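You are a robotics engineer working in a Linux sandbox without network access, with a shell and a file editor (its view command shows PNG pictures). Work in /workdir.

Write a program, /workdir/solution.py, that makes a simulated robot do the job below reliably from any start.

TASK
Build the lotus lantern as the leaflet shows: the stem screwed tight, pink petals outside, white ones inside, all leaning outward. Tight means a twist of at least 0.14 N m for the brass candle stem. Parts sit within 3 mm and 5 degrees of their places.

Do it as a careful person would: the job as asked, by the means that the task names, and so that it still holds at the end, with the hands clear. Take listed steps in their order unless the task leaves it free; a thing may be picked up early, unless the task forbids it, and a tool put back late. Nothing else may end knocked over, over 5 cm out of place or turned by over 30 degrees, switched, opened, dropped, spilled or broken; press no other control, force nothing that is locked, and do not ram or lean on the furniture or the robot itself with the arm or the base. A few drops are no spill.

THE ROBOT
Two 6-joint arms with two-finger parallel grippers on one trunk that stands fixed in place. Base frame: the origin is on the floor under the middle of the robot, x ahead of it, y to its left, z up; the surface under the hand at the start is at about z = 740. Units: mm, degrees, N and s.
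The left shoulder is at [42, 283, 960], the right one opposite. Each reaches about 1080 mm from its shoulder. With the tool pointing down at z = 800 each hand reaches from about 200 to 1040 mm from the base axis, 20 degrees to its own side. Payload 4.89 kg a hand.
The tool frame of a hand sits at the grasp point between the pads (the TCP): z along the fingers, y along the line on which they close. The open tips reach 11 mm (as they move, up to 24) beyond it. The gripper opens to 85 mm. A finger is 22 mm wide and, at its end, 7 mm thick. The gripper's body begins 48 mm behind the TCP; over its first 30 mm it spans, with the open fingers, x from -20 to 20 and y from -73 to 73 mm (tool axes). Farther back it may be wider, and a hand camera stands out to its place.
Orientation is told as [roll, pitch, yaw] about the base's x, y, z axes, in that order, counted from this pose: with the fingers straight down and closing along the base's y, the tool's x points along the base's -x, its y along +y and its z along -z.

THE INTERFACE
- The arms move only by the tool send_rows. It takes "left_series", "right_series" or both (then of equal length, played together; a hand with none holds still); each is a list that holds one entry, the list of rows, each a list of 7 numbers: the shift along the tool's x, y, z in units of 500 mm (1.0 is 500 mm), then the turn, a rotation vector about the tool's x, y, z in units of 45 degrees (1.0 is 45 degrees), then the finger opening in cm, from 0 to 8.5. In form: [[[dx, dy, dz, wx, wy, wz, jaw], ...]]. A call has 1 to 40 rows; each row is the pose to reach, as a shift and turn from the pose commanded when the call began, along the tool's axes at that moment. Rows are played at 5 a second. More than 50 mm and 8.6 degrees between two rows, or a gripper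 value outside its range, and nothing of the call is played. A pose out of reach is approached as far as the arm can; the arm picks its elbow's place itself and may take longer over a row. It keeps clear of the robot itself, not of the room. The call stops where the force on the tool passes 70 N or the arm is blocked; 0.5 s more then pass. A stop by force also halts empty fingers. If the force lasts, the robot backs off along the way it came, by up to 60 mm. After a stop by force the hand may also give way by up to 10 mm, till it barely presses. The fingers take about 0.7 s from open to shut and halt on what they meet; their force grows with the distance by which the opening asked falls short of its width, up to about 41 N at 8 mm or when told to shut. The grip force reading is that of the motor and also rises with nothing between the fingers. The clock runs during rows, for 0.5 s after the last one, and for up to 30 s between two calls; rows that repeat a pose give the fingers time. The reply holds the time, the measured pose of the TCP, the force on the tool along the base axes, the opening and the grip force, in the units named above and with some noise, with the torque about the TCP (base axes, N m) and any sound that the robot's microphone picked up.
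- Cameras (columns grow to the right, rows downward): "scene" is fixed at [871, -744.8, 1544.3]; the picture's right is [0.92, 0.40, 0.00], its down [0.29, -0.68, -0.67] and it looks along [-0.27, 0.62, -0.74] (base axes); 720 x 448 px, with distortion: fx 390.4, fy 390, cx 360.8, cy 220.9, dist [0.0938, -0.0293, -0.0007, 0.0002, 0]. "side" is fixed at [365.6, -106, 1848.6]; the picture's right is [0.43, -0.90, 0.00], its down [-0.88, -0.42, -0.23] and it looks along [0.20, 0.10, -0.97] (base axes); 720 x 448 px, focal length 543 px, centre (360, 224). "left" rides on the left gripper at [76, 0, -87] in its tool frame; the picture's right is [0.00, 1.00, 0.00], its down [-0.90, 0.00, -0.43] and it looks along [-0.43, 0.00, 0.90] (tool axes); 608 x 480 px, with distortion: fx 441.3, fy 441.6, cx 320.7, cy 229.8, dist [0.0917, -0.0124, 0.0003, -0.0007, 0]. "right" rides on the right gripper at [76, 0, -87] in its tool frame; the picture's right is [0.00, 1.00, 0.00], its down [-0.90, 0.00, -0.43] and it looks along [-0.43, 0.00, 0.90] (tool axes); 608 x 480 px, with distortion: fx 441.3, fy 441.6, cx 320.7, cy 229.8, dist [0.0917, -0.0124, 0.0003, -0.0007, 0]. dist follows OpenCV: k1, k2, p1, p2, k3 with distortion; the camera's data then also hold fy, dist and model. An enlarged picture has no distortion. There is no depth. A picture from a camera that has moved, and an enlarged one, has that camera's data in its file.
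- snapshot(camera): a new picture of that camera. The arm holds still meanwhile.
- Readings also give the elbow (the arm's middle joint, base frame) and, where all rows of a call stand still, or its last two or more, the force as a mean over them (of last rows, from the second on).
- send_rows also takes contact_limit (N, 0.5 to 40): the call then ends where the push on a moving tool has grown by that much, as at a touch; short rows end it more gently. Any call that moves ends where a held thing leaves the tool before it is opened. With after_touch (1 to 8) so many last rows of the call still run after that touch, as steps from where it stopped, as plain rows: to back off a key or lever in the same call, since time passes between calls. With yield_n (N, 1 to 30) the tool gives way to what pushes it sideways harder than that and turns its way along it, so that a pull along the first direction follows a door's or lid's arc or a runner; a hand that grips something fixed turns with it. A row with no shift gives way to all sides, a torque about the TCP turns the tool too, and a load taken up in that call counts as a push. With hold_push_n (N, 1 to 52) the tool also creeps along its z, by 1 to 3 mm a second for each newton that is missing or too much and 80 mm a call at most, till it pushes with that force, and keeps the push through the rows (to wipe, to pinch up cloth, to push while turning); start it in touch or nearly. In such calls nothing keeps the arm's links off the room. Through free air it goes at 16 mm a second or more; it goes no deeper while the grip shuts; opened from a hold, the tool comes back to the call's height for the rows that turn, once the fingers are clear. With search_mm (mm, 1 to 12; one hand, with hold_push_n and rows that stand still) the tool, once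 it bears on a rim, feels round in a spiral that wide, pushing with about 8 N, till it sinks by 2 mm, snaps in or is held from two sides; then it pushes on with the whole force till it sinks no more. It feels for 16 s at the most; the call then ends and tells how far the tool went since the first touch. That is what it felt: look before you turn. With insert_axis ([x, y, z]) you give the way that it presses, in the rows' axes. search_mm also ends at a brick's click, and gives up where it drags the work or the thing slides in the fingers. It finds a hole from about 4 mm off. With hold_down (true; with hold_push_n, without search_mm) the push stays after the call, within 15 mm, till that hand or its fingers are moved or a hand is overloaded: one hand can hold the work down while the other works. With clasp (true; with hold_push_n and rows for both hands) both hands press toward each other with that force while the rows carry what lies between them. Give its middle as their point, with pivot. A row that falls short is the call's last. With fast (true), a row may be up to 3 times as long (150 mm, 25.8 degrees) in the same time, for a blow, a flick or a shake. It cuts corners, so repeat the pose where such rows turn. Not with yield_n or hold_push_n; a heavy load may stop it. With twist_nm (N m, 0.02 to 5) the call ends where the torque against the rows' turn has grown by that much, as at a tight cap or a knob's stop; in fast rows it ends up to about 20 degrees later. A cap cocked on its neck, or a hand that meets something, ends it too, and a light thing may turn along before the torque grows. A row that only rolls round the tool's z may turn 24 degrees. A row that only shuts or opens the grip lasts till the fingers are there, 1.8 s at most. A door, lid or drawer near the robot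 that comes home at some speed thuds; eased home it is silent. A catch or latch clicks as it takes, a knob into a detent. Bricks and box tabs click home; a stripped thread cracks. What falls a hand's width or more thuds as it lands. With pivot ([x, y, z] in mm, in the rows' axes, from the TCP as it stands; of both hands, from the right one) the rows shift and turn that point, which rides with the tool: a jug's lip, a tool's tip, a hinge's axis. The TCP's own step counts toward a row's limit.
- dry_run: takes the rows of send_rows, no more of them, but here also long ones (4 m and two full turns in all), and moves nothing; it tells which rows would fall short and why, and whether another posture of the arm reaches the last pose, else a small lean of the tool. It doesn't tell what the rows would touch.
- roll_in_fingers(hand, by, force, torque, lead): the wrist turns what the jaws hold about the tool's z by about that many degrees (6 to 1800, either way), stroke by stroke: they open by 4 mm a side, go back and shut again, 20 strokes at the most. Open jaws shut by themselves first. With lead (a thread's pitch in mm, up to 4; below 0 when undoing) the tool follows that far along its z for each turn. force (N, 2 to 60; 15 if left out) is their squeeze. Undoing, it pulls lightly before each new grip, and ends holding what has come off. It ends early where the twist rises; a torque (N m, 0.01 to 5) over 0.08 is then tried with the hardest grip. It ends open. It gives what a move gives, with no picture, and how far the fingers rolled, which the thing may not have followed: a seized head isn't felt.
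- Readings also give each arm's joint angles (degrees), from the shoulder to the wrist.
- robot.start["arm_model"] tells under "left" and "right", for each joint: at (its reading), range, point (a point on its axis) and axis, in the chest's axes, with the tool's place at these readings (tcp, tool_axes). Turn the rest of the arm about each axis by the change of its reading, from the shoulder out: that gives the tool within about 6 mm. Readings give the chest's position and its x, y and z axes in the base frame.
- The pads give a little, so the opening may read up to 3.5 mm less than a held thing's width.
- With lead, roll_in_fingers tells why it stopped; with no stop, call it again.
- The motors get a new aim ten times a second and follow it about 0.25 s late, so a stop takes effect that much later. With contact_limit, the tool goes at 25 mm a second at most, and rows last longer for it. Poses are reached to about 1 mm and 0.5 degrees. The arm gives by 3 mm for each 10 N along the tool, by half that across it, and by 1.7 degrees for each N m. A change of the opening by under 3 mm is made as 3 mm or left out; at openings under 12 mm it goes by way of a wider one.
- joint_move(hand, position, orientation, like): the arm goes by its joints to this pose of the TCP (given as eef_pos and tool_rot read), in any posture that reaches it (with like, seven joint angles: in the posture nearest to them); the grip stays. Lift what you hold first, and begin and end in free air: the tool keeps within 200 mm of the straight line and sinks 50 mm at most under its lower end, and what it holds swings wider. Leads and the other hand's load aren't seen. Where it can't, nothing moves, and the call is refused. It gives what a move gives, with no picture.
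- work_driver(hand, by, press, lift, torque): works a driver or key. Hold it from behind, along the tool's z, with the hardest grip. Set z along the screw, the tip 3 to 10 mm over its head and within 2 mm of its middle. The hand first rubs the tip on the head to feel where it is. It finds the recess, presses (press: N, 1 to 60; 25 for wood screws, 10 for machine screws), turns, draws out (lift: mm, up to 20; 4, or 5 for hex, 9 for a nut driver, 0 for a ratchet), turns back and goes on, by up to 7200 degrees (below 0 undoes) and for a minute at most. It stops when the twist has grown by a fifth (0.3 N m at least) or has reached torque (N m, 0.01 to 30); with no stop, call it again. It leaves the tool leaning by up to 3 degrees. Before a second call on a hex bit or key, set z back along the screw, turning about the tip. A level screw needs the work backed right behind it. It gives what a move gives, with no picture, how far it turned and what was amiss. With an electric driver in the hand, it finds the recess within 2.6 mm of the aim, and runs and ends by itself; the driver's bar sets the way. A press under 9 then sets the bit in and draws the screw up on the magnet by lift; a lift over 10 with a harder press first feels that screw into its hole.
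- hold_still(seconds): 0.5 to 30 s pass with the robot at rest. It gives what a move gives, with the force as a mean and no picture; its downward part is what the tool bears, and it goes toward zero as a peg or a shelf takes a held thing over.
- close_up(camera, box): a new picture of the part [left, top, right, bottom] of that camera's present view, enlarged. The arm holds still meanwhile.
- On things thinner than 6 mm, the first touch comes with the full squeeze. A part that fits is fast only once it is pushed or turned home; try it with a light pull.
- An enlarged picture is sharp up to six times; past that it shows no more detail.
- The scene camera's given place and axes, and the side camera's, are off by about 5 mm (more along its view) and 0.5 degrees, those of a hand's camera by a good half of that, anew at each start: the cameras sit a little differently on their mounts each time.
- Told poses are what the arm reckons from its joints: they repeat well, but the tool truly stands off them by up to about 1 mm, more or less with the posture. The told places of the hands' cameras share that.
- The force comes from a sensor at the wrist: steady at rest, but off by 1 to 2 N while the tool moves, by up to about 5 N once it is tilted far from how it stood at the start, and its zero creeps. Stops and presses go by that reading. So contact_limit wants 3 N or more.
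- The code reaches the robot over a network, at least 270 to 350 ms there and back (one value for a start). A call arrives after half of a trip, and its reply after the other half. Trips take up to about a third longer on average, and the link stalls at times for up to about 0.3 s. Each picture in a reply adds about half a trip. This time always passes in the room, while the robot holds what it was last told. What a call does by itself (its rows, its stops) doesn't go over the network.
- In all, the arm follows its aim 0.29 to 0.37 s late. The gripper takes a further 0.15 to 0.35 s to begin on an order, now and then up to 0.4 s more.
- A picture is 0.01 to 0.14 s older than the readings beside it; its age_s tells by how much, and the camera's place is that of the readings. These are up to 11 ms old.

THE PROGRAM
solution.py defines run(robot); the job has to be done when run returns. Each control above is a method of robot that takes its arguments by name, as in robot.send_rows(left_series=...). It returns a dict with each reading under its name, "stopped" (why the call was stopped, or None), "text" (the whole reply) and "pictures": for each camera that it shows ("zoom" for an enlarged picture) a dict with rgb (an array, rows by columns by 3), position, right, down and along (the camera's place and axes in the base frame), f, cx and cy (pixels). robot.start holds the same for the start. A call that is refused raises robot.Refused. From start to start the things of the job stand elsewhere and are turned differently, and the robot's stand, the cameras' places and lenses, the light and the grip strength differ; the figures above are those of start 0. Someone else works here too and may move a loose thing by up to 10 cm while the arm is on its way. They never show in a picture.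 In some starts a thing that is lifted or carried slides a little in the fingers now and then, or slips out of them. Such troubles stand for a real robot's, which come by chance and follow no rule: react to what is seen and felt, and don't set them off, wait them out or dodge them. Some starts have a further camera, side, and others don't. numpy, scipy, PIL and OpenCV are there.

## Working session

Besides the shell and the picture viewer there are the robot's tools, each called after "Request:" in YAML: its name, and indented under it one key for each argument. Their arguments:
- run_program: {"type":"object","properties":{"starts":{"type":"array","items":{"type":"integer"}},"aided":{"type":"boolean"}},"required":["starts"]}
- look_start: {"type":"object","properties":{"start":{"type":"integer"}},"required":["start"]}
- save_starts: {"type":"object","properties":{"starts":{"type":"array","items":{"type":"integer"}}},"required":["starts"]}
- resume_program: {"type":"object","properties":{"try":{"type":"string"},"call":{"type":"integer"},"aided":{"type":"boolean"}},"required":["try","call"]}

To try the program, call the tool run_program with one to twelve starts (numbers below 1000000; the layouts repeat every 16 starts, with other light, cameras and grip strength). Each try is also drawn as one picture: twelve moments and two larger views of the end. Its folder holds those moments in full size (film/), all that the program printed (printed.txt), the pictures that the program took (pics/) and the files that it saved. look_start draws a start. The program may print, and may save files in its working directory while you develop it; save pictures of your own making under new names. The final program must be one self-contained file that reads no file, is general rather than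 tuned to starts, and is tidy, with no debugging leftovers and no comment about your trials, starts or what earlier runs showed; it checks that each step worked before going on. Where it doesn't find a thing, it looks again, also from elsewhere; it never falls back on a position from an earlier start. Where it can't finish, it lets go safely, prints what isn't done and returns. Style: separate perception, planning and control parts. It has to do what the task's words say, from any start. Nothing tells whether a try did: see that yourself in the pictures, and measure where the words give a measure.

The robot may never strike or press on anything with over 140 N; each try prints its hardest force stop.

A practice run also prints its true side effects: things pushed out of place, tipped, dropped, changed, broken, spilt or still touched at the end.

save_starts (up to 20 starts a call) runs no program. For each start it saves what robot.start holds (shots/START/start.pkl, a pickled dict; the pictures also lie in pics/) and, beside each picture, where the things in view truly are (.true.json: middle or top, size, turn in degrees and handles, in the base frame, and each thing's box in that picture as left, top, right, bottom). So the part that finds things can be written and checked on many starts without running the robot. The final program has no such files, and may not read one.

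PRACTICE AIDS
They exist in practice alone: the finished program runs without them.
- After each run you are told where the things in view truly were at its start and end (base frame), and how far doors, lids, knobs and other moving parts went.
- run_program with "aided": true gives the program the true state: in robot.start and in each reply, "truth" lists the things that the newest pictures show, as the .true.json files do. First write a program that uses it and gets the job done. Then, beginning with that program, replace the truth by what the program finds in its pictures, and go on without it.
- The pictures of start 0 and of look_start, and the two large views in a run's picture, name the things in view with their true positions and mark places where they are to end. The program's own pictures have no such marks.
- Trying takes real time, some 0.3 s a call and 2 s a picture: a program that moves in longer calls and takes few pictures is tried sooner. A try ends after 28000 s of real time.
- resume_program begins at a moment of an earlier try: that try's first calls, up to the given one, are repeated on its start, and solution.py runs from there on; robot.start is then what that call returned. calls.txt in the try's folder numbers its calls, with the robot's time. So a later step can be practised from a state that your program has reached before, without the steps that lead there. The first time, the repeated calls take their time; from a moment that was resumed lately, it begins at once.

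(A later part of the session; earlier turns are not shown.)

```bash
cd /workdir && ls -la . src dev && wc -l src/*.py && cat src/00_head.py src/10_robot.py
```

```text
.:
total 104
drwxr-xr-x 10 agent agent  4096 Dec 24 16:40 .
drwxr-xr-x 22 root  root   4096 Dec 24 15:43 ..
drwxr-xr-x  2 agent agent  4096 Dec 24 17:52 __pycache__
drwxr-xr-x  2 agent agent  4096 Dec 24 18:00 dev
drwxr-xr-x  2 agent agent  4096 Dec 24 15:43 pics
drwxr-xr-x 47 agent agent  4096 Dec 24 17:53 runs
drwxr-xr-x 18 agent agent  4096 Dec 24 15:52 shots
-rw-r--r--  1 agent agent 61612 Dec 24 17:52 solution.py
drwxr-xr-x  2 agent agent  4096 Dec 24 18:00 src
drwxr-xr-x  3 agent agent  4096 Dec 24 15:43 start0
drwxr-xr-x  2 agent agent  4096 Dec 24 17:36 v

dev:
total 144
drwxr-xr-x  2 agent agent 4096 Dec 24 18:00 .
drwxr-xr-x 10 agent agent 4096 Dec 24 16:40 ..
-rw-r--r--  1 agent agent 2797 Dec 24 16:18 basefit.py
-rwxr-xr-x  1 agent agent  313 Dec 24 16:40 build.sh
-rw-r--r--  1 agent agent 2434 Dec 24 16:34 dims.py
-rw-r--r--  1 agent agent 1506 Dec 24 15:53 e1.py
-rw-r--r--  1 agent agent 1627 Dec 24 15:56 e2.py
-rw-r--r--  1 agent agent 2683 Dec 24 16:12 e3.py
-rw-r--r--  1 agent agent 1002 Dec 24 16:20 e4.py
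-rw-r--r--  1 agent agent  676 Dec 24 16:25 e5.py
-rw-r--r--  1 agent agent 2190 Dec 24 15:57 explib.py
-rw-r--r--  1 agent agent 3650 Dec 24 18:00 lib.py
-rw-r--r--  1 agent agent  631 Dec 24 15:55 mont.py
-rw-r--r--  1 agent agent 1020 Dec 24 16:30 ortho.py
-rw-r--r--  1 agent agent  763 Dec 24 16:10 pink.pkl
-rw-r--r--  1 agent agent  763 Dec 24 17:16 pink2.pkl
-rw-r--r--  1 agent agent 6542 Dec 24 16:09 shapefit.py
-rw-r--r--  1 agent agent 4394 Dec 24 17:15 shapefit2.py
-rw-r--r--  1 agent agent 1720 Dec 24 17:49 t_find.py
-rw-r--r--  1 agent agent 1270 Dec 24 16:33 t_kin.py
-rw-r--r--  1 agent agent 1449 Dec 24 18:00 t_plan.py
-rw-r--r--  1 agent agent  763 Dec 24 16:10 white.pkl
-rw-r--r--  1 agent agent  763 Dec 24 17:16 white2.pkl
-rw-r--r--  1 agent agent 1611 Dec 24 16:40 x1.py
-rw-r--r--  1 agent agent 2999 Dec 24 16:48 x2.py
-rw-r--r--  1 agent agent 2722 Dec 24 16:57 x3.py
-rw-r--r--  1 agent agent 4483 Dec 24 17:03 x4.py
-rw-r--r--  1 agent agent 1748 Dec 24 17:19 x5.py
-rw-r--r--  1 agent agent 2501 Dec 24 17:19 x6.py
-rw-r--r--  1 agent agent  984 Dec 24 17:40 x7.py
-rw-r--r--  1 agent agent 1074 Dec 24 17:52 x8.py
-rw-r--r--  1 agent agent 4219 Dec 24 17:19 xl.py

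src:
total 104
drwxr-xr-x  2 agent agent  4096 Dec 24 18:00 .
drwxr-xr-x 10 agent agent  4096 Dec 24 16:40 ..
-rw-r--r--  1 agent agent  3887 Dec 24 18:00 00_head.py
-rw-r--r--  1 agent agent  6192 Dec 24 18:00 10_robot.py
-rw-r--r--  1 agent agent 12165 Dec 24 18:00 20_parts.py
-rw-r--r--  1 agent agent  3998 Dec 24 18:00 25_scene.py
-rw-r--r--  1 agent agent  9723 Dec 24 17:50 30_vision.py
-rw-r--r--  1 agent agent 17836 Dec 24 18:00 35_find.py
-rw-r--r--  1 agent agent  8076 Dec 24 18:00 40_room.py
-rw-r--r--  1 agent agent 16487 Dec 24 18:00 45_jobs.py
-rw-r--r--  1 agent agent  5208 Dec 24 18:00 50_body.py
  139 src/00_head.py
  123 src/10_robot.py
  237 src/20_parts.py
   90 src/25_scene.py
  203 src/30_vision.py
  375 src/35_find.py
  171 src/40_room.py
  337 src/45_jobs.py
  113 src/50_body.py
 1788 total
"""Build the lotus lantern with two arms.

The order is the leaflet's: stem screwed onto the base, liner into the stem, tealight into
the liner, six pink petals into the outer slots, six white petals into the inner slots.

The file has five parts: geometry, models of the robot and the parts, perception, planning
and control.  Lengths are in mm and angles in degrees.  A pose is a 4 x 4 matrix, in the
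robot's base frame unless its name says otherwise.
"""
import itertools
from dataclasses import dataclass, field, replace
from functools import cached_property, lru_cache

import cv2
import numpy as np
from scipy import ndimage
from scipy.optimize import linear_sum_assignment
from scipy.spatial import cKDTree
from scipy.spatial.distance import cdist
from scipy.spatial.transform import Rotation

cv2.setNumThreads(1)


# ======================================================================================
# Geometry
# ======================================================================================

UP = np.array([0.0, 0.0, 1.0])
TOOL_DOWN = np.diag([-1.0, 1.0, -1.0])


def unit(v):
    v = np.asarray(v, float)
    return v / np.maximum(np.linalg.norm(v, axis=-1, keepdims=True), 1e-12)


def wrap(angle, period=360.0):
    return (angle + period / 2) % period - period / 2


def heading(degrees):
    return np.array([np.cos(np.radians(degrees)), np.sin(np.radians(degrees)), 0.0])


def azimuth(v):
    return float(np.degrees(np.arctan2(v[1], v[0])))


def angle_between(a, b):
    return float(np.degrees(np.arccos(np.clip(unit(a) @ unit(b), -1, 1))))


def turn(vector):
    """Rotation matrix of a rotation vector."""
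    return cv2.Rodrigues(np.radians(np.asarray(vector, float)))[0]


def turn_vector(rotation):
    return Rotation.from_matrix(rotation).as_rotvec(degrees=True)


def turn_x(angle):
    return turn([angle, 0, 0])


def turn_y(angle):
    return turn([0, angle, 0])


def turn_z(angle):
    return turn([0, 0, angle])


def pose_of(position=(0, 0, 0), rotation=np.eye(3)):
    pose = np.eye(4)
    pose[:3, :3], pose[:3, 3] = rotation, position
    return pose


def inverse(pose):
    return pose_of(-pose[:3, :3].T @ pose[:3, 3], pose[:3, :3].T)


def transform(pose, points):
    return np.asarray(points, float) @ pose[:3, :3].T + pose[:3, 3]


def shifted(pose, offset):
    return pose_of(pose[:3, 3] + offset, pose[:3, :3])


def backed(pose, distance):
    """The pose drawn back along its own z axis."""
    return shifted(pose, -distance * pose[:3, 2])


def turned_about(pose, rotation, point):
    return pose_of(point + rotation @ (pose[:3, 3] - point), rotation @ pose[:3, :3])


def gap_between(a, b):
    """Distance and angle between two poses."""
    cosine = (np.trace(a[:3, :3].T @ b[:3, :3]) - 1) / 2
    return (float(np.linalg.norm(a[:3, 3] - b[:3, 3])),
            float(np.degrees(np.arccos(np.clip(cosine, -1, 1)))))


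def blend(a, b, share):
    step = turn_vector(a[:3, :3].T @ b[:3, :3])
    return pose_of(a[:3, 3] + share * (b[:3, 3] - a[:3, 3]), a[:3, :3] @ turn(share * step))


def circle(radius, z=0.0, count=48):
    angles = np.linspace(0, 2 * np.pi, count, endpoint=False)
    return np.c_[radius * np.cos(angles), radius * np.sin(angles), np.full(count, z)]


def grid(*axes):
    return np.stack(np.meshgrid(*axes, indexing="ij"), -1).reshape(-1, len(axes))


def span(low, high, step):
    return np.linspace(low, high, max(2, int(np.ceil(abs(high - low) / step)) + 1))


def box_corners(low, high):
    return grid(*zip(low, high))


def box_distances(points, low, high):
    """How far points are from a box along its axes; negative inside."""
    return np.maximum(low - points, points - high).max(axis=-1)


def segment_distances(points, a, b):
    share = np.clip((points - a) @ (b - a) / max((b - a) @ (b - a), 1e-9), 0, 1)
    return np.linalg.norm(points - a - share[:, None] * (b - a), axis=1)


# ======================================================================================
# Models: the robot
# ======================================================================================

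HANDS = ("left", "right")
SIDE = {"left": 1.0, "right": -1.0}
OTHER = {"left": "right", "right": "left"}
WIDE_OPEN = 85.0
CAMERA_MOUNT = pose_of([76.2, 0.0, -86.1], turn_y(-25.5) @ turn_z(90))
SLIM_BOXES = np.array([True, True, False] * 2 + [False] * 5)        # which of gripper_boxes()
HAND_OUTLINE = np.concatenate([box_corners((-21, -75, -100), (21, 75, 20)),
                               box_corners((-59, -22, -128), (104, 22, -80))])


def finger_reach(opening):
    """How far the fingertips stand beyond the TCP; the linkage swings them out as it shuts."""
    return float(np.sqrt(57.5 ** 2 - (opening / 2 - 5.5) ** 2) - 33.0)


def finger_boxes(opening):
    """Pads, finger backs and knuckles as (low corner, high corner) in the tool frame."""
    tip, inner = finger_reach(opening), opening / 2
    one_side = [((-11, inner, tip - 38), (11, inner + 7, tip)),
                ((-7, inner + 7, tip - 38), (7, inner + 14, tip - 6)),
                ((-19, inner - 2, tip - 52), (19, inner + 30, tip - 37))]
    mirrored = [((lo[0], -hi[1], lo[2]), (hi[0], -lo[1], hi[2])) for lo, hi in one_side]
    return np.array(one_side + mirrored, float)


def gripper_boxes(opening):
    """The whole hand: fingers, linkage, body, camera and connector."""
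    tip, outer = finger_reach(opening), min(opening / 2 + 42, 75)
    body = [((-20, -outer, tip - 68), (20, outer, tip - 50)),
            ((-21, -75, -100), (21, 75, tip - 66)),
            ((-39, -42, -200), (39, 42, -98)),
            ((30, -16, -128), (104, 16, -80)),
            ((-59, -22, -122), (-28, 22, -80))]
    return np.concatenate([finger_boxes(opening), np.array(body, float)])


@lru_cache(maxsize=None)
def hand_points(opening):
    """Points all through the hand, and which of them belong to the fingers' ends."""
    groups = [grid(*(span(low, high, 6 if slim else 19) for low, high in box.T))
              for box, slim in zip(gripper_boxes(opening), SLIM_BOXES)]
    return np.concatenate(groups), np.repeat(SLIM_BOXES, [len(group) for group in groups])


@dataclass
class Posture:
    """An arm's joint angles, balls that cover its links, and its leeway in degrees."""
    joints: np.ndarray
    balls: np.ndarray
    radii: np.ndarray
    leeway: float

    @property
    def roll(self):
        return self.joints[5]


class Kinematics:
    """Closed-form inverse kinematics of one arm in its working posture (elbow up).

    The left arm is the mirror image of the right one, so both are solved as a right arm."""

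    def __init__(self, hand, model, chest):
        self.mirror = np.array([1.0, -SIDE[hand], 1.0])
        points = (np.array(model["point"], float) + chest) * self.mirror
        tcp = (np.array(model["tcp"], float) + chest) * self.mirror
        lateral = heading(model["at"][0] + 90)
        self.shoulder = points[0]
        self.shoulder_offset = (points[1] - points[0]) @ lateral
        self.wrist_offset = (points[5] - points[0]) @ lateral
        self.upper, self.fore = (np.linalg.norm(d - (d @ lateral) * lateral)
                                 for d in (points[3] - points[1], points[4] - points[3]))
        self.wrist_length = abs((tcp - points[5]) @ (np.array(model["axis"][5]) * self.mirror))
        self.tool_length = abs((tcp - points[5]) @ (np.array(model["axis"][6]) * self.mirror))
        self.limits = np.delete(np.array(model["range"], float), 2, axis=0)

    def solve(self, tool):
        """The posture that puts the tool at this pose; None when it is out of reach."""
        x, z = tool[:3, 0] * self.mirror, tool[:3, 2] * self.mirror
        wrist = tool[:3, 3] * self.mirror - self.tool_length * z
        offset = wrist - self.shoulder
        radius = np.hypot(offset[0], offset[1])
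        if radius < self.wrist_offset + 20:
            return None
        pan = azimuth(offset) - np.degrees(np.arcsin(self.wrist_offset / radius))
        ahead, lateral = heading(pan), heading(pan + 90)
        link = unit(z @ ahead * UP - z[2] * ahead)
        bend = wrist - self.wrist_length * link
        forward, up = (bend - self.shoulder) @ ahead, bend[2] - self.shoulder[2]
        cosine = ((forward ** 2 + up ** 2 - self.upper ** 2 - self.fore ** 2)
                  / (2 * self.upper * self.fore))
        if abs(cosine) >= 1:
            return None
        elbow = np.arccos(cosine)
        lift = np.arctan2(forward, up) - np.arctan2(self.fore * np.sin(elbow),
                                                    self.upper + self.fore * cosine)
        pitch = lift + elbow + np.pi / 2 - np.arctan2(link @ ahead, link[2])
        swing = np.arccos(z @ lateral)
        sideways = np.sin(swing) * lateral - np.cos(swing) * unit(z - (z @ lateral) * lateral)
        roll = np.arctan2(x @ sideways, -x @ link)
        joints = np.r_[pan, np.degrees([lift, elbow, pitch, swing, roll])]
        elbow_at = self.shoulder + self.upper * (np.sin(lift) * ahead + np.cos(lift) * UP)
        inward = self.shoulder_offset * lateral
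        forearm_end = bend - self.wrist_offset * lateral
        links = [(self.shoulder + inward, elbow_at + inward, 62.0, 8),
                 (elbow_at, forearm_end, 50.0, 9),
                 (forearm_end, bend, 52.0, 4),
                 (bend - 15 * link, wrist, 48.0, 4),
                 (wrist - 15 * z, wrist + 100 * z, 44.0, 4)]
        balls = np.concatenate([np.linspace(a, b, count) for a, b, _, count in links])
        radii = np.concatenate([[radius] * count for _, _, radius, count in links])
        hand = transform(tool, HAND_OUTLINE) * self.mirror
        from_trunk = min(np.min(balls[-12:, 0] - radii[-12:]) - 30, hand[:, 0].min() - 90,
                         segment_distances(hand, *links[0][:2]).min() - 85)
        leeway = min(np.min(joints - self.limits[:, 0]), np.min(self.limits[:, 1] - joints),
                     joints[2] - 14, 159 - joints[2], joints[4] - 20, 160 - joints[4],
                     from_trunk / 3)
        return Posture(joints, balls * self.mirror, radii, float(leeway))
```

```bash
cd /workdir && cat src/20_parts.py src/25_scene.py src/50_body.py
```

```text
# ======================================================================================
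# Models: the parts
# ======================================================================================

TABLE_Z = 740.0
WORK_MIDDLE, WORK_HALF_SIZE = np.array([620.0, -50.0]), np.array([420.0, 640.0])
RACK_TOP = TABLE_Z + 20.0
BASE_RADIUS, BASE_TOP, STUD_HEIGHT = 85.0, TABLE_Z + 24.0, 9.0
SLOT_RING = {"pink": (68.0, 0.0), "white": (44.0, 30.0)}        # radius, angle of the first slot
SLOT_LENGTH, SLOT_WIDTH, SLOT_DEPTH = 16.6, 4.4, 12.0
RESTING_LEAN = 4.0                      # a tab has play, so its petal sags outward by this much


@dataclass
class Edges:
    """Points on a part's visible edges, each with the direction in which it gets brighter."""
    points: np.ndarray
    brighter: np.ndarray
    visible: np.ndarray
    weight: np.ndarray


def slot_pose(base, colour, index):
    """Middle of a slot's mouth: x along the slot, y outward, z up."""
    radius, first = SLOT_RING[colour]
    angle = first + 60.0 * index
    return base @ pose_of(radius * heading(angle), turn_z(angle - 90))


class BaseShape:
    """The lantern base.  Its frame is in the middle of its top, x through an outer slot."""
    layer, slack = "green", 0.15

    def __init__(self):
        along, across = np.linspace(-0.4, 0.4, 6), np.array([-0.15, 0.15])
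        mouth = [((a * SLOT_LENGTH, s * SLOT_WIDTH / 2, 0), (0, s, 0))
                 for s in (1, -1) for a in along]
        mouth += [((s * SLOT_LENGTH / 2, a * SLOT_WIDTH, 0), (s, 0, 0))
                  for s in (1, -1) for a in across]
        points, outward = np.array(mouth, float).transpose(1, 0, 2)
        slots = [slot_pose(np.eye(4), colour, i) for colour in SLOT_RING for i in range(6)]
        self.slots = np.array([slot[:3, 3] for slot in slots])
        self.points = np.concatenate([transform(slot, points) for slot in slots])
        self.outward = np.concatenate([outward @ slot[:3, :3].T for slot in slots])

    def edges(self, eye):
        count = len(self.points)
        return Edges(self.points, self.outward, np.ones(count, bool), np.ones(count))


class PetalShape:
    """A petal: a glass blade, bent but not cupped, in a brass rim on a brass tab.

    Its frame is in the middle of the tab's end: x across, y the way it leans, z up the tab."""
    layer, slack = "blue", 0.15
    RIM, GLASS = 1.27, 1.0                 # radius of the rim, half the thickness of the glass
    TAB = np.array([15.6, 3.3, 18.6])

    def __init__(self, width, rests, half_widths, leans, heights):
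        self.width = width                 # as the fingers feel it
        self.rests = rests                 # turns about x: flat on the table, propped on a board
        self.rim = np.c_[half_widths, leans, heights]
        widest = self.rim[:, 0] > self.rim[:, 0].max() - 0.6
        self.waist = self.rim[widest].mean(axis=0) * [0, 1, 1]
        self.tip = self.rim[-1] * [0, 1, 1]
        tab = grid([-7.8, 0, 7.8], [0], span(0, self.TAB[2], 5))
        self.cloud = np.concatenate([tab] + [self.rim * [s, 1, 1]
                                             for s in np.linspace(-1, 1, 7)])
        self.trace_rim()

    def resting(self, rotation, floor=TABLE_Z):
        """The pose, at the origin of the floor plan, in which it touches a floor so turned."""
        return pose_of([0, 0, floor + self.RIM - (self.cloud @ rotation[2]).min()], rotation)

    def trace_rim(self):
        """Points all round the rim's wire, each with its directions."""
        loop = np.concatenate([self.rim, self.rim[::-1] * [-1, 1, 1], self.rim[:1]])
        rise = unit(np.diff(self.rim, axis=0) * [0, 1, 1])
        rise = np.concatenate([rise, rise[-1:], rise[::-1], rise[:1]])
        counts = [2] * (len(self.rim) - 1)
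        counts = counts + [1] + counts + [6]
        piece = np.repeat(np.arange(len(counts)), counts)
        share = np.concatenate([(np.arange(n) + 0.5) / n for n in counts])
        self.wire = loop[piece] + share[:, None] * np.diff(loop, axis=0)[piece]
        self.along = unit(np.diff(loop, axis=0))[piece]
        self.normal = np.cross(rise, [1, 0, 0])[piece]
        self.inward = np.cross(self.along, self.normal)
        self.free = piece < len(counts) - 1

    def hides(self, points, eye):
        """Which of the points lie behind the blade when seen from the eye."""
        start, step = self.rim[:-1], np.diff(self.rim, axis=0)
        ray = (eye - points)[:, None]
        gap = start - points[:, None]
        cross = ray[..., 1] * step[:, 2] - ray[..., 2] * step[:, 1] + 1e-9
        far = (gap[..., 1] * step[:, 2] - gap[..., 2] * step[:, 1]) / cross
        share = (gap[..., 1] * ray[..., 2] - gap[..., 2] * ray[..., 1]) / cross
        across = np.abs(points[:, None, 0] + far * ray[..., 0])
        return np.any((share >= 0) & (share <= 1) & (far * np.linalg.norm(ray, axis=2) > 6)
                      & (far < 1) & (across < start[:, 0] + share * step[:, 0] + 2), axis=1)

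    def glass_edges(self, eye):
        """Where the bright glass meets the rim, and the rim meets what lies behind it."""
        sight = unit(eye - self.wire)
        facing = np.sum(self.normal * sight, axis=1)
        normal = self.normal * np.sign(facing)[:, None]
        flank = unit(np.cross(sight, self.along))
        flank *= np.sign(np.sum(flank * self.inward, axis=1))[:, None]
        overhung = np.sum(flank * normal, axis=1) * self.RIM > self.GLASS
        seam = np.sqrt(self.RIM ** 2 - self.GLASS ** 2) * self.inward + self.GLASS * normal
        inner = self.wire + np.where(overhung[:, None], self.RIM * flank, seam)
        return [(inner, flank, np.abs(facing) > np.where(self.free, 0.25, 0.5), 1.0),
                (self.wire - self.RIM * flank, -flank, self.free & (np.abs(facing) > 0.12), 0.35)]

    def tab_edges(self, eye):
        """The outline of the tab, which is dark in blue light."""
        corner = self.TAB * [0.5, 0.5, 1.0]
        found = []
        for start, end, faces, count in (
                [((x, y, 0), (x, y, 1), ((x, 0, 0), (0, y, 0)), 5)
                 for x in (1, -1) for y in (1, -1)]
                + [((x, -1, 0), (x, 1, 0), ((x, 0, 0), (0, 0, -1)), 1) for x in (1, -1)]
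                + [((-1, y, 0), (1, y, 0), ((0, y, 0), (0, 0, -1)), 6) for y in (1, -1)]):
            start, end, faces = corner * start, corner * end, np.array(faces, float)
            points = start + np.outer((np.arange(count) + 1) / (count + 1), end - start)
            sight = unit(eye - points)
            outward = unit(np.cross(sight, end - start))
            outward *= np.sign(outward @ faces.sum(axis=0))[:, None]
            found.append((points, outward, np.prod(sight @ faces.T, axis=1) < 0, 0.6))
        return found

    def edges(self, eye):
        groups = self.glass_edges(eye) + self.tab_edges(eye)
        points, brighter, visible = (np.concatenate([g[i] for g in groups]) for i in range(3))
        weight = np.concatenate([np.full(len(g[0]), g[3]) for g in groups])
        return Edges(points, brighter, visible & ~self.hides(points, eye), weight)


class RoundShape:
    """The stem, the liner or the tealight.  Its frame is in the middle of its top."""
    slack = 0.6

    def __init__(self, radius, height, wall, seat, grip_depth, layer):
        self.radius, self.height, self.wall, self.layer = radius, height, wall, layer
        self.top_when_built = BASE_TOP + seat + height
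        self.grip_depth = grip_depth
        self.width = 2 * radius
        self.cloud = np.concatenate([circle(radius, z, 24) for z in (0, -wall)]
                                    + [circle(radius / 2, -height, 8)])

    def hides(self, points, eye):
        """Which of the points, all lower than its top, lie behind it when seen from the eye."""
        hidden = np.zeros(len(points), bool)
        for z in (0.0, -self.wall / 2, -self.wall):
            share = (z - points[:, 2]) / (eye[2] - points[:, 2])
            crossing = points[:, :2] + share[:, None] * (eye - points)[:, :2]
            hidden |= (share > 0.02) & (np.linalg.norm(crossing, axis=1) < self.radius + 1.5)
        return hidden

    def edges(self, eye):
        points, outward = circle(self.radius), circle(1.0)
        ones = np.ones(len(points))
        if self.layer == "blue":           # pale wax against a grey cup
            return Edges(points, -outward, ones > 0, ones)
        near_side = np.sum(outward * (eye - points), axis=1) > 0
        return Edges(points - np.outer(near_side, self.wall * UP), outward, ones > 0, ones)


class RackShape:
    """A wooden board with slots.  Its frame is in the middle of its top."""
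    layer, slack = "greyness", 1.0

    def __init__(self, depth, width):
        self.half = np.array([depth, width]) / 2
        along = np.linspace(-0.95, 0.95, 14)[:, None]
        sides = [np.array(side) for side in ((1, 0), (-1, 0), (0, 1), (0, -1))]
        outline = np.concatenate([(side + along * side[::-1]) * self.half for side in sides])
        self.points = np.c_[outline, np.zeros(len(outline))]
        self.outward = np.repeat([[*side, 0.0] for side in sides], len(along), axis=0)

    def covers(self, x, y):
        return (np.abs(x) < self.half[0]) & (np.abs(y) < self.half[1])

    def edges(self, eye):
        near_side = np.sum(self.outward * (eye - self.points), axis=1) > 0
        ones = np.ones(len(self.points))
        return Edges(self.points - np.outer(near_side, (RACK_TOP - TABLE_Z) * UP), self.outward,
                     ones > 0, ones)


class LeafletShape:
    """The leaflet on its stand.  Its frame is in the middle of its lower edge, x to the wall."""
    layer, slack = "blue", 2.0
    HALF_WIDTH, DEPTH, WALL = 210.0, 195.0, 225.0
    TOP = np.array([160.0, 0.0, 250.0])

    def edges(self, eye):
        lower = np.outer(np.linspace(-0.97, 0.97, 30), [0, self.HALF_WIDTH, 0])
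        rising = np.outer(np.linspace(0.04, 0.8, 12), self.TOP)
        points = np.concatenate([lower, rising + [0, self.HALF_WIDTH, 0],
                                 rising - [0, self.HALF_WIDTH, 0]])
        inward = np.repeat([unit(self.TOP), [0, -1, 0], [0, 1, 0]], [30, 12, 12], axis=0)
        return Edges(points, inward, np.ones(len(points), bool), np.ones(len(points)))

    def hides(self, points, eye):
        normal = np.cross(self.TOP, [0, 1, 0])
        share = (points @ normal) / ((points - eye) @ normal + 1e-9)
        hit = points + share[:, None] * (eye - points)
        return ((share > 0) & (share < 1) & (np.abs(hit[:, 1]) < self.HALF_WIDTH + 5)
                & (hit[:, 2] > -5) & (hit[:, 2] < self.TOP[2] + 5))


ROUND = {"stem": RoundShape(27.5, 36.0, wall=9.0, seat=0.0, grip_depth=13.0, layer="greyness"),
         "liner": RoundShape(23.5, 16.0, wall=13.5, seat=30.0, grip_depth=7.0, layer="greyness"),
         "tealight": RoundShape(19.0, 20.0, wall=20.0, seat=36.0, grip_depth=7.0, layer="blue")}
PETAL = {
    "pink": PetalShape(
        53.4, (-48, -35),
        [7.61, 11.20, 14.72, 17.56, 19.87, 22.29, 23.58, 24.90, 26.07, 26.61, 26.79, 26.82,
         26.12, 24.77, 23.37, 20.56, 17.74, 14.03, 9.90, 5.64, 1.08],
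        [0.03, 0.95, 2.75, 4.83, 7.45, 10.42, 13.85, 17.51, 21.20, 25.00, 28.85, 32.72, 36.75,
         40.81, 44.90, 49.04, 53.02, 56.89, 60.50, 63.78, 66.80],
        [18.42, 22.96, 27.22, 31.33, 35.07, 38.48, 41.36, 43.89, 46.35, 48.59, 50.73, 52.83,
         54.62, 56.37, 58.12, 59.81, 61.91, 64.21, 66.92, 70.06, 73.46]),
    "white": PetalShape(
        41.3, (109, 92),
        [7.97, 9.99, 11.95, 13.91, 15.89, 17.68, 18.62, 19.77, 20.43, 20.76, 20.83, 20.75,
         19.79, 18.90, 17.56, 15.40, 13.25, 10.41, 7.39, 4.40, 0.97],
        [0.06, 0.08, 0.66, 1.45, 2.48, 3.68, 5.32, 6.98, 8.59, 10.22, 11.81, 13.37, 15.04,
         16.55, 18.02, 19.37, 20.51, 21.44, 22.09, 22.31, 22.40],
        [18.71, 22.76, 26.75, 30.70, 34.57, 38.38, 42.00, 45.59, 49.18, 52.73, 56.26, 59.78,
         63.21, 66.70, 70.18, 73.70, 77.29, 80.93, 84.60, 88.33, 92.06])}
SHAPE = {**ROUND, **PETAL}              # in the order of the leaflet
BASE = BaseShape()
RACKS = (RackShape(190.0, 224.0), RackShape(190.0, 200.0))
LEAFLET = LeafletShape()
# ======================================================================================
# Models: the scene
# ======================================================================================

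@dataclass(eq=False)
class Part:
    """A petal, the stem, the liner or the tealight, and how well the pictures bore it out."""
    kind: str
    pose: np.ndarray
    support: float = 1.0

    @cached_property
    def cloud(self):
        return transform(self.pose, SHAPE[self.kind].cloud)

    @property
    def middle(self):
        return transform(self.pose, PETAL[self.kind].waist if self.kind in PETAL else [0, 0, 0])

    def hides(self, points, eye):
        to_part = inverse(self.pose)
        return SHAPE[self.kind].hides(transform(to_part, points), transform(to_part, eye))


@dataclass
class Scene:
    """What stands on the table.  A place in the lantern is (kind, number of the slot or 0)."""
    base: np.ndarray
    leaflet: np.ndarray = None
    racks: list = field(default_factory=list)
    loose: list = field(default_factory=list)
    filled: list = field(default_factory=list)
    ground: np.ndarray = None           # outline of an area that is known to be table

    def seat(self, place, lean=RESTING_LEAN):
        """The pose that a part has in its place."""
        kind, index = place
        if kind in ROUND:
            return pose_of([*self.base[:2, 3], ROUND[kind].top_when_built])
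        return slot_pose(self.base, kind, index) @ pose_of([0, 0, -SLOT_DEPTH], turn_x(-lean))

    @property
    def built(self):
        return [Part(place[0], self.seat(place)) for place in self.filled]

    def free_places(self, kind):
        places = [(kind, index) for index in range(6 if kind in PETAL else 1)]
        return [place for place in places if place not in self.filled]

    def floor(self, points):
        """The height of the table, the board or the base under each point."""
        points = np.atleast_2d(points)
        height = np.full(len(points), TABLE_Z)
        for shape, pose in self.racks:
            height[shape.covers(*transform(inverse(pose), points).T[:2])] = RACK_TOP
        height[np.linalg.norm(points[:, :2] - self.base[:2, 3], axis=1) < BASE_RADIUS] = BASE_TOP
        return height

    def outline_ground(self):
        """Whatever lies between things that stand on the table is table, too."""
        points = [transform(self.base, circle(BASE_RADIUS)), *([part.middle] for part in self.loose),
                  *(transform(pose, shape.points) for shape, pose in self.racks)]
        if self.leaflet is not None:
            points.append(transform(self.leaflet, [[0, s * LEAFLET.HALF_WIDTH, 0] for s in (1, -1)]))
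        self.ground = cv2.convexHull(np.concatenate(points)[:, :2].astype(np.float32))

    def spots(self, step, inset):
        """A grid of points on the table, this far or more from the end of the known ground."""
        low, high = WORK_MIDDLE - WORK_HALF_SIZE, WORK_MIDDLE + WORK_HALF_SIZE
        points = grid(span(low[0], high[0], step), span(low[1], high[1], step), [TABLE_Z])
        return points[[cv2.pointPolygonTest(self.ground, (float(x), float(y)), True) >= inset
                       for x, y, _ in points]]

    def off_limits(self, point, eye):
        """Whether what seems to lie at this point is print on the leaflet, or beyond our reach."""
        if np.any(np.abs(point[:2] - WORK_MIDDLE) > WORK_HALF_SIZE):
            return True
        if self.leaflet is None:
            return False
        to_leaflet = inverse(self.leaflet)
        return bool(LEAFLET.hides(transform(to_leaflet, [point]), transform(to_leaflet, eye))[0])

    def screen(self, *others):
        """A test for points that the built parts, or these others, hide from an eye."""
        parts = self.built + list(others)

        def hidden(points, eye):
            return np.any([part.hides(points, eye) for part in parts]
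                          + [np.zeros(len(points), bool)], axis=0)
        return hidden

# ======================================================================================
# Control: moving the arms and taking pictures
# ======================================================================================

ROWS_PER_CALL = 40


class Setback(Exception):
    """A step went wrong in a way that a new look and a new try may mend."""


class Arm:
    """What is known of one arm: where it is told to be, where it is, and what it feels."""

    def __init__(self, hand, start):
        self.hand = hand
        self.kinematics = Kinematics(hand, start["arm_model"][hand],
                                     np.array(start["chest position"], float))
        self.mount = CAMERA_MOUNT
        self.read(start)
        self.aim = self.tool
        self.opening = min(self.width, WIDE_OPEN)

    def read(self, reply):
        angles = Rotation.from_euler("xyz", reply[self.hand + "_tool_rot"], degrees=True)
        self.tool = pose_of(reply[self.hand + "_eef_pos"], angles.as_matrix() @ TOOL_DOWN)
        self.width = float(reply[self.hand + "_width"])
        self.force = np.array(reply[self.hand + "_ft_force"], float)
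        self.torque = np.array(reply[self.hand + "_ft_torque"], float)

    def row(self, pose, opening):
        step = inverse(self.aim) @ pose
        return [*map(float, step[:3, 3] / 500), *map(float, turn_vector(step[:3, :3]) / 45),
                float(np.clip(opening, 0, WIDE_OPEN)) / 10]


class Body:
    """The robot's controls in terms of poses."""

    def __init__(self, robot):
        self.robot = robot
        self.arms = {hand: Arm(hand, robot.start) for hand in HANDS}
        self.reply = robot.start

    def take_in(self, reply):
        self.reply = reply
        for arm in self.arms.values():
            arm.read(reply)

    def play(self, paths, openings=None, settle=0, **options):
        """Lead the hands along their paths together.  Returns why the robot stopped, if it did."""
        length = max(map(len, paths.values())) + settle
        paths = {hand: path + path[-1:] * (length - len(path)) for hand, path in paths.items()}
        for hand, opening in (openings or {}).items():
            self.arms[hand].opening = opening
        done = 0
        while done < length:
            count = min(self.rows_that_fit(hand, path[done:]) for hand, path in paths.items())
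            series = {hand + "_series": [[self.arms[hand].row(pose, self.arms[hand].opening)
                                          for pose in path[done:done + count]]]
                      for hand, path in paths.items()}
            self.take_in(self.robot.send_rows(**series, **options))
            done += count
            stopped = self.reply["stopped"]
            for hand, path in paths.items():
                arm = self.arms[hand]
                distance, angle = gap_between(arm.tool, path[done - 1])
                if distance > 8 or angle > 4:
                    stopped = stopped or "fell short"
            for hand, path in paths.items():
                self.arms[hand].aim = self.arms[hand].tool if stopped else path[done - 1]
            if stopped:
                return stopped
        return None

    def rows_that_fit(self, hand, path):
        """How many of these poses one call can take; a row can't turn by more than half a turn."""
        fits = [gap_between(self.arms[hand].aim, pose)[1] < 172 for pose in path[:ROWS_PER_CALL]]
        return (fits + [False]).index(False)

    def move(self, hand, goal, opening=None, step=ROW_SHIFT, settle=0, **options):
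        return self.play({hand: line(self.arms[hand].aim, goal, step)},
                         None if opening is None else {hand: opening}, settle, **options)

    def set_fingers(self, hand, opening):
        """Shut or open the fingers, and tell how wide they then stand."""
        self.move(hand, self.arms[hand].aim, opening)
        return self.arms[hand].width

    def wait(self, seconds=0.5):
        self.take_in(self.robot.hold_still(seconds=seconds))

    def look(self, hand, points=None):
        """A picture from a hand's camera; given points, an enlarged one that holds them all."""
        arm = self.arms[hand]
        if points is None:
            picture = self.robot.snapshot(camera=hand)["pictures"][hand]
        else:
            picture = self.robot.close_up(camera=hand,
                                          box=self.frame_for(hand, points))["pictures"]["zoom"]
        axes = Rotation.from_matrix(np.c_[picture["right"], picture["down"], picture["along"]])
        tool = pose_of(arm.tool[:3, 3], axes.as_matrix() @ CAMERA_MOUNT[:3, :3].T)
        return View(picture, hand, tool, min(arm.width + 1, WIDE_OPEN), arm.mount)

    def frame_for(self, hand, points):
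        arm = self.arms[hand]
        whole = View(self.robot.start["pictures"][hand], hand, arm.tool, arm.width, arm.mount)
        pixels = np.clip(whole.project(points), 0, whole.size)
        low, high = pixels.min(axis=0), pixels.max(axis=0)
        size = whole.size * np.clip(np.max((high - low) / whole.size), 0.2, 1.0)
        corner = np.clip((low + high - size) / 2, 0, whole.size - size)
        return [int(v) for v in np.r_[corner, corner + size]]
```

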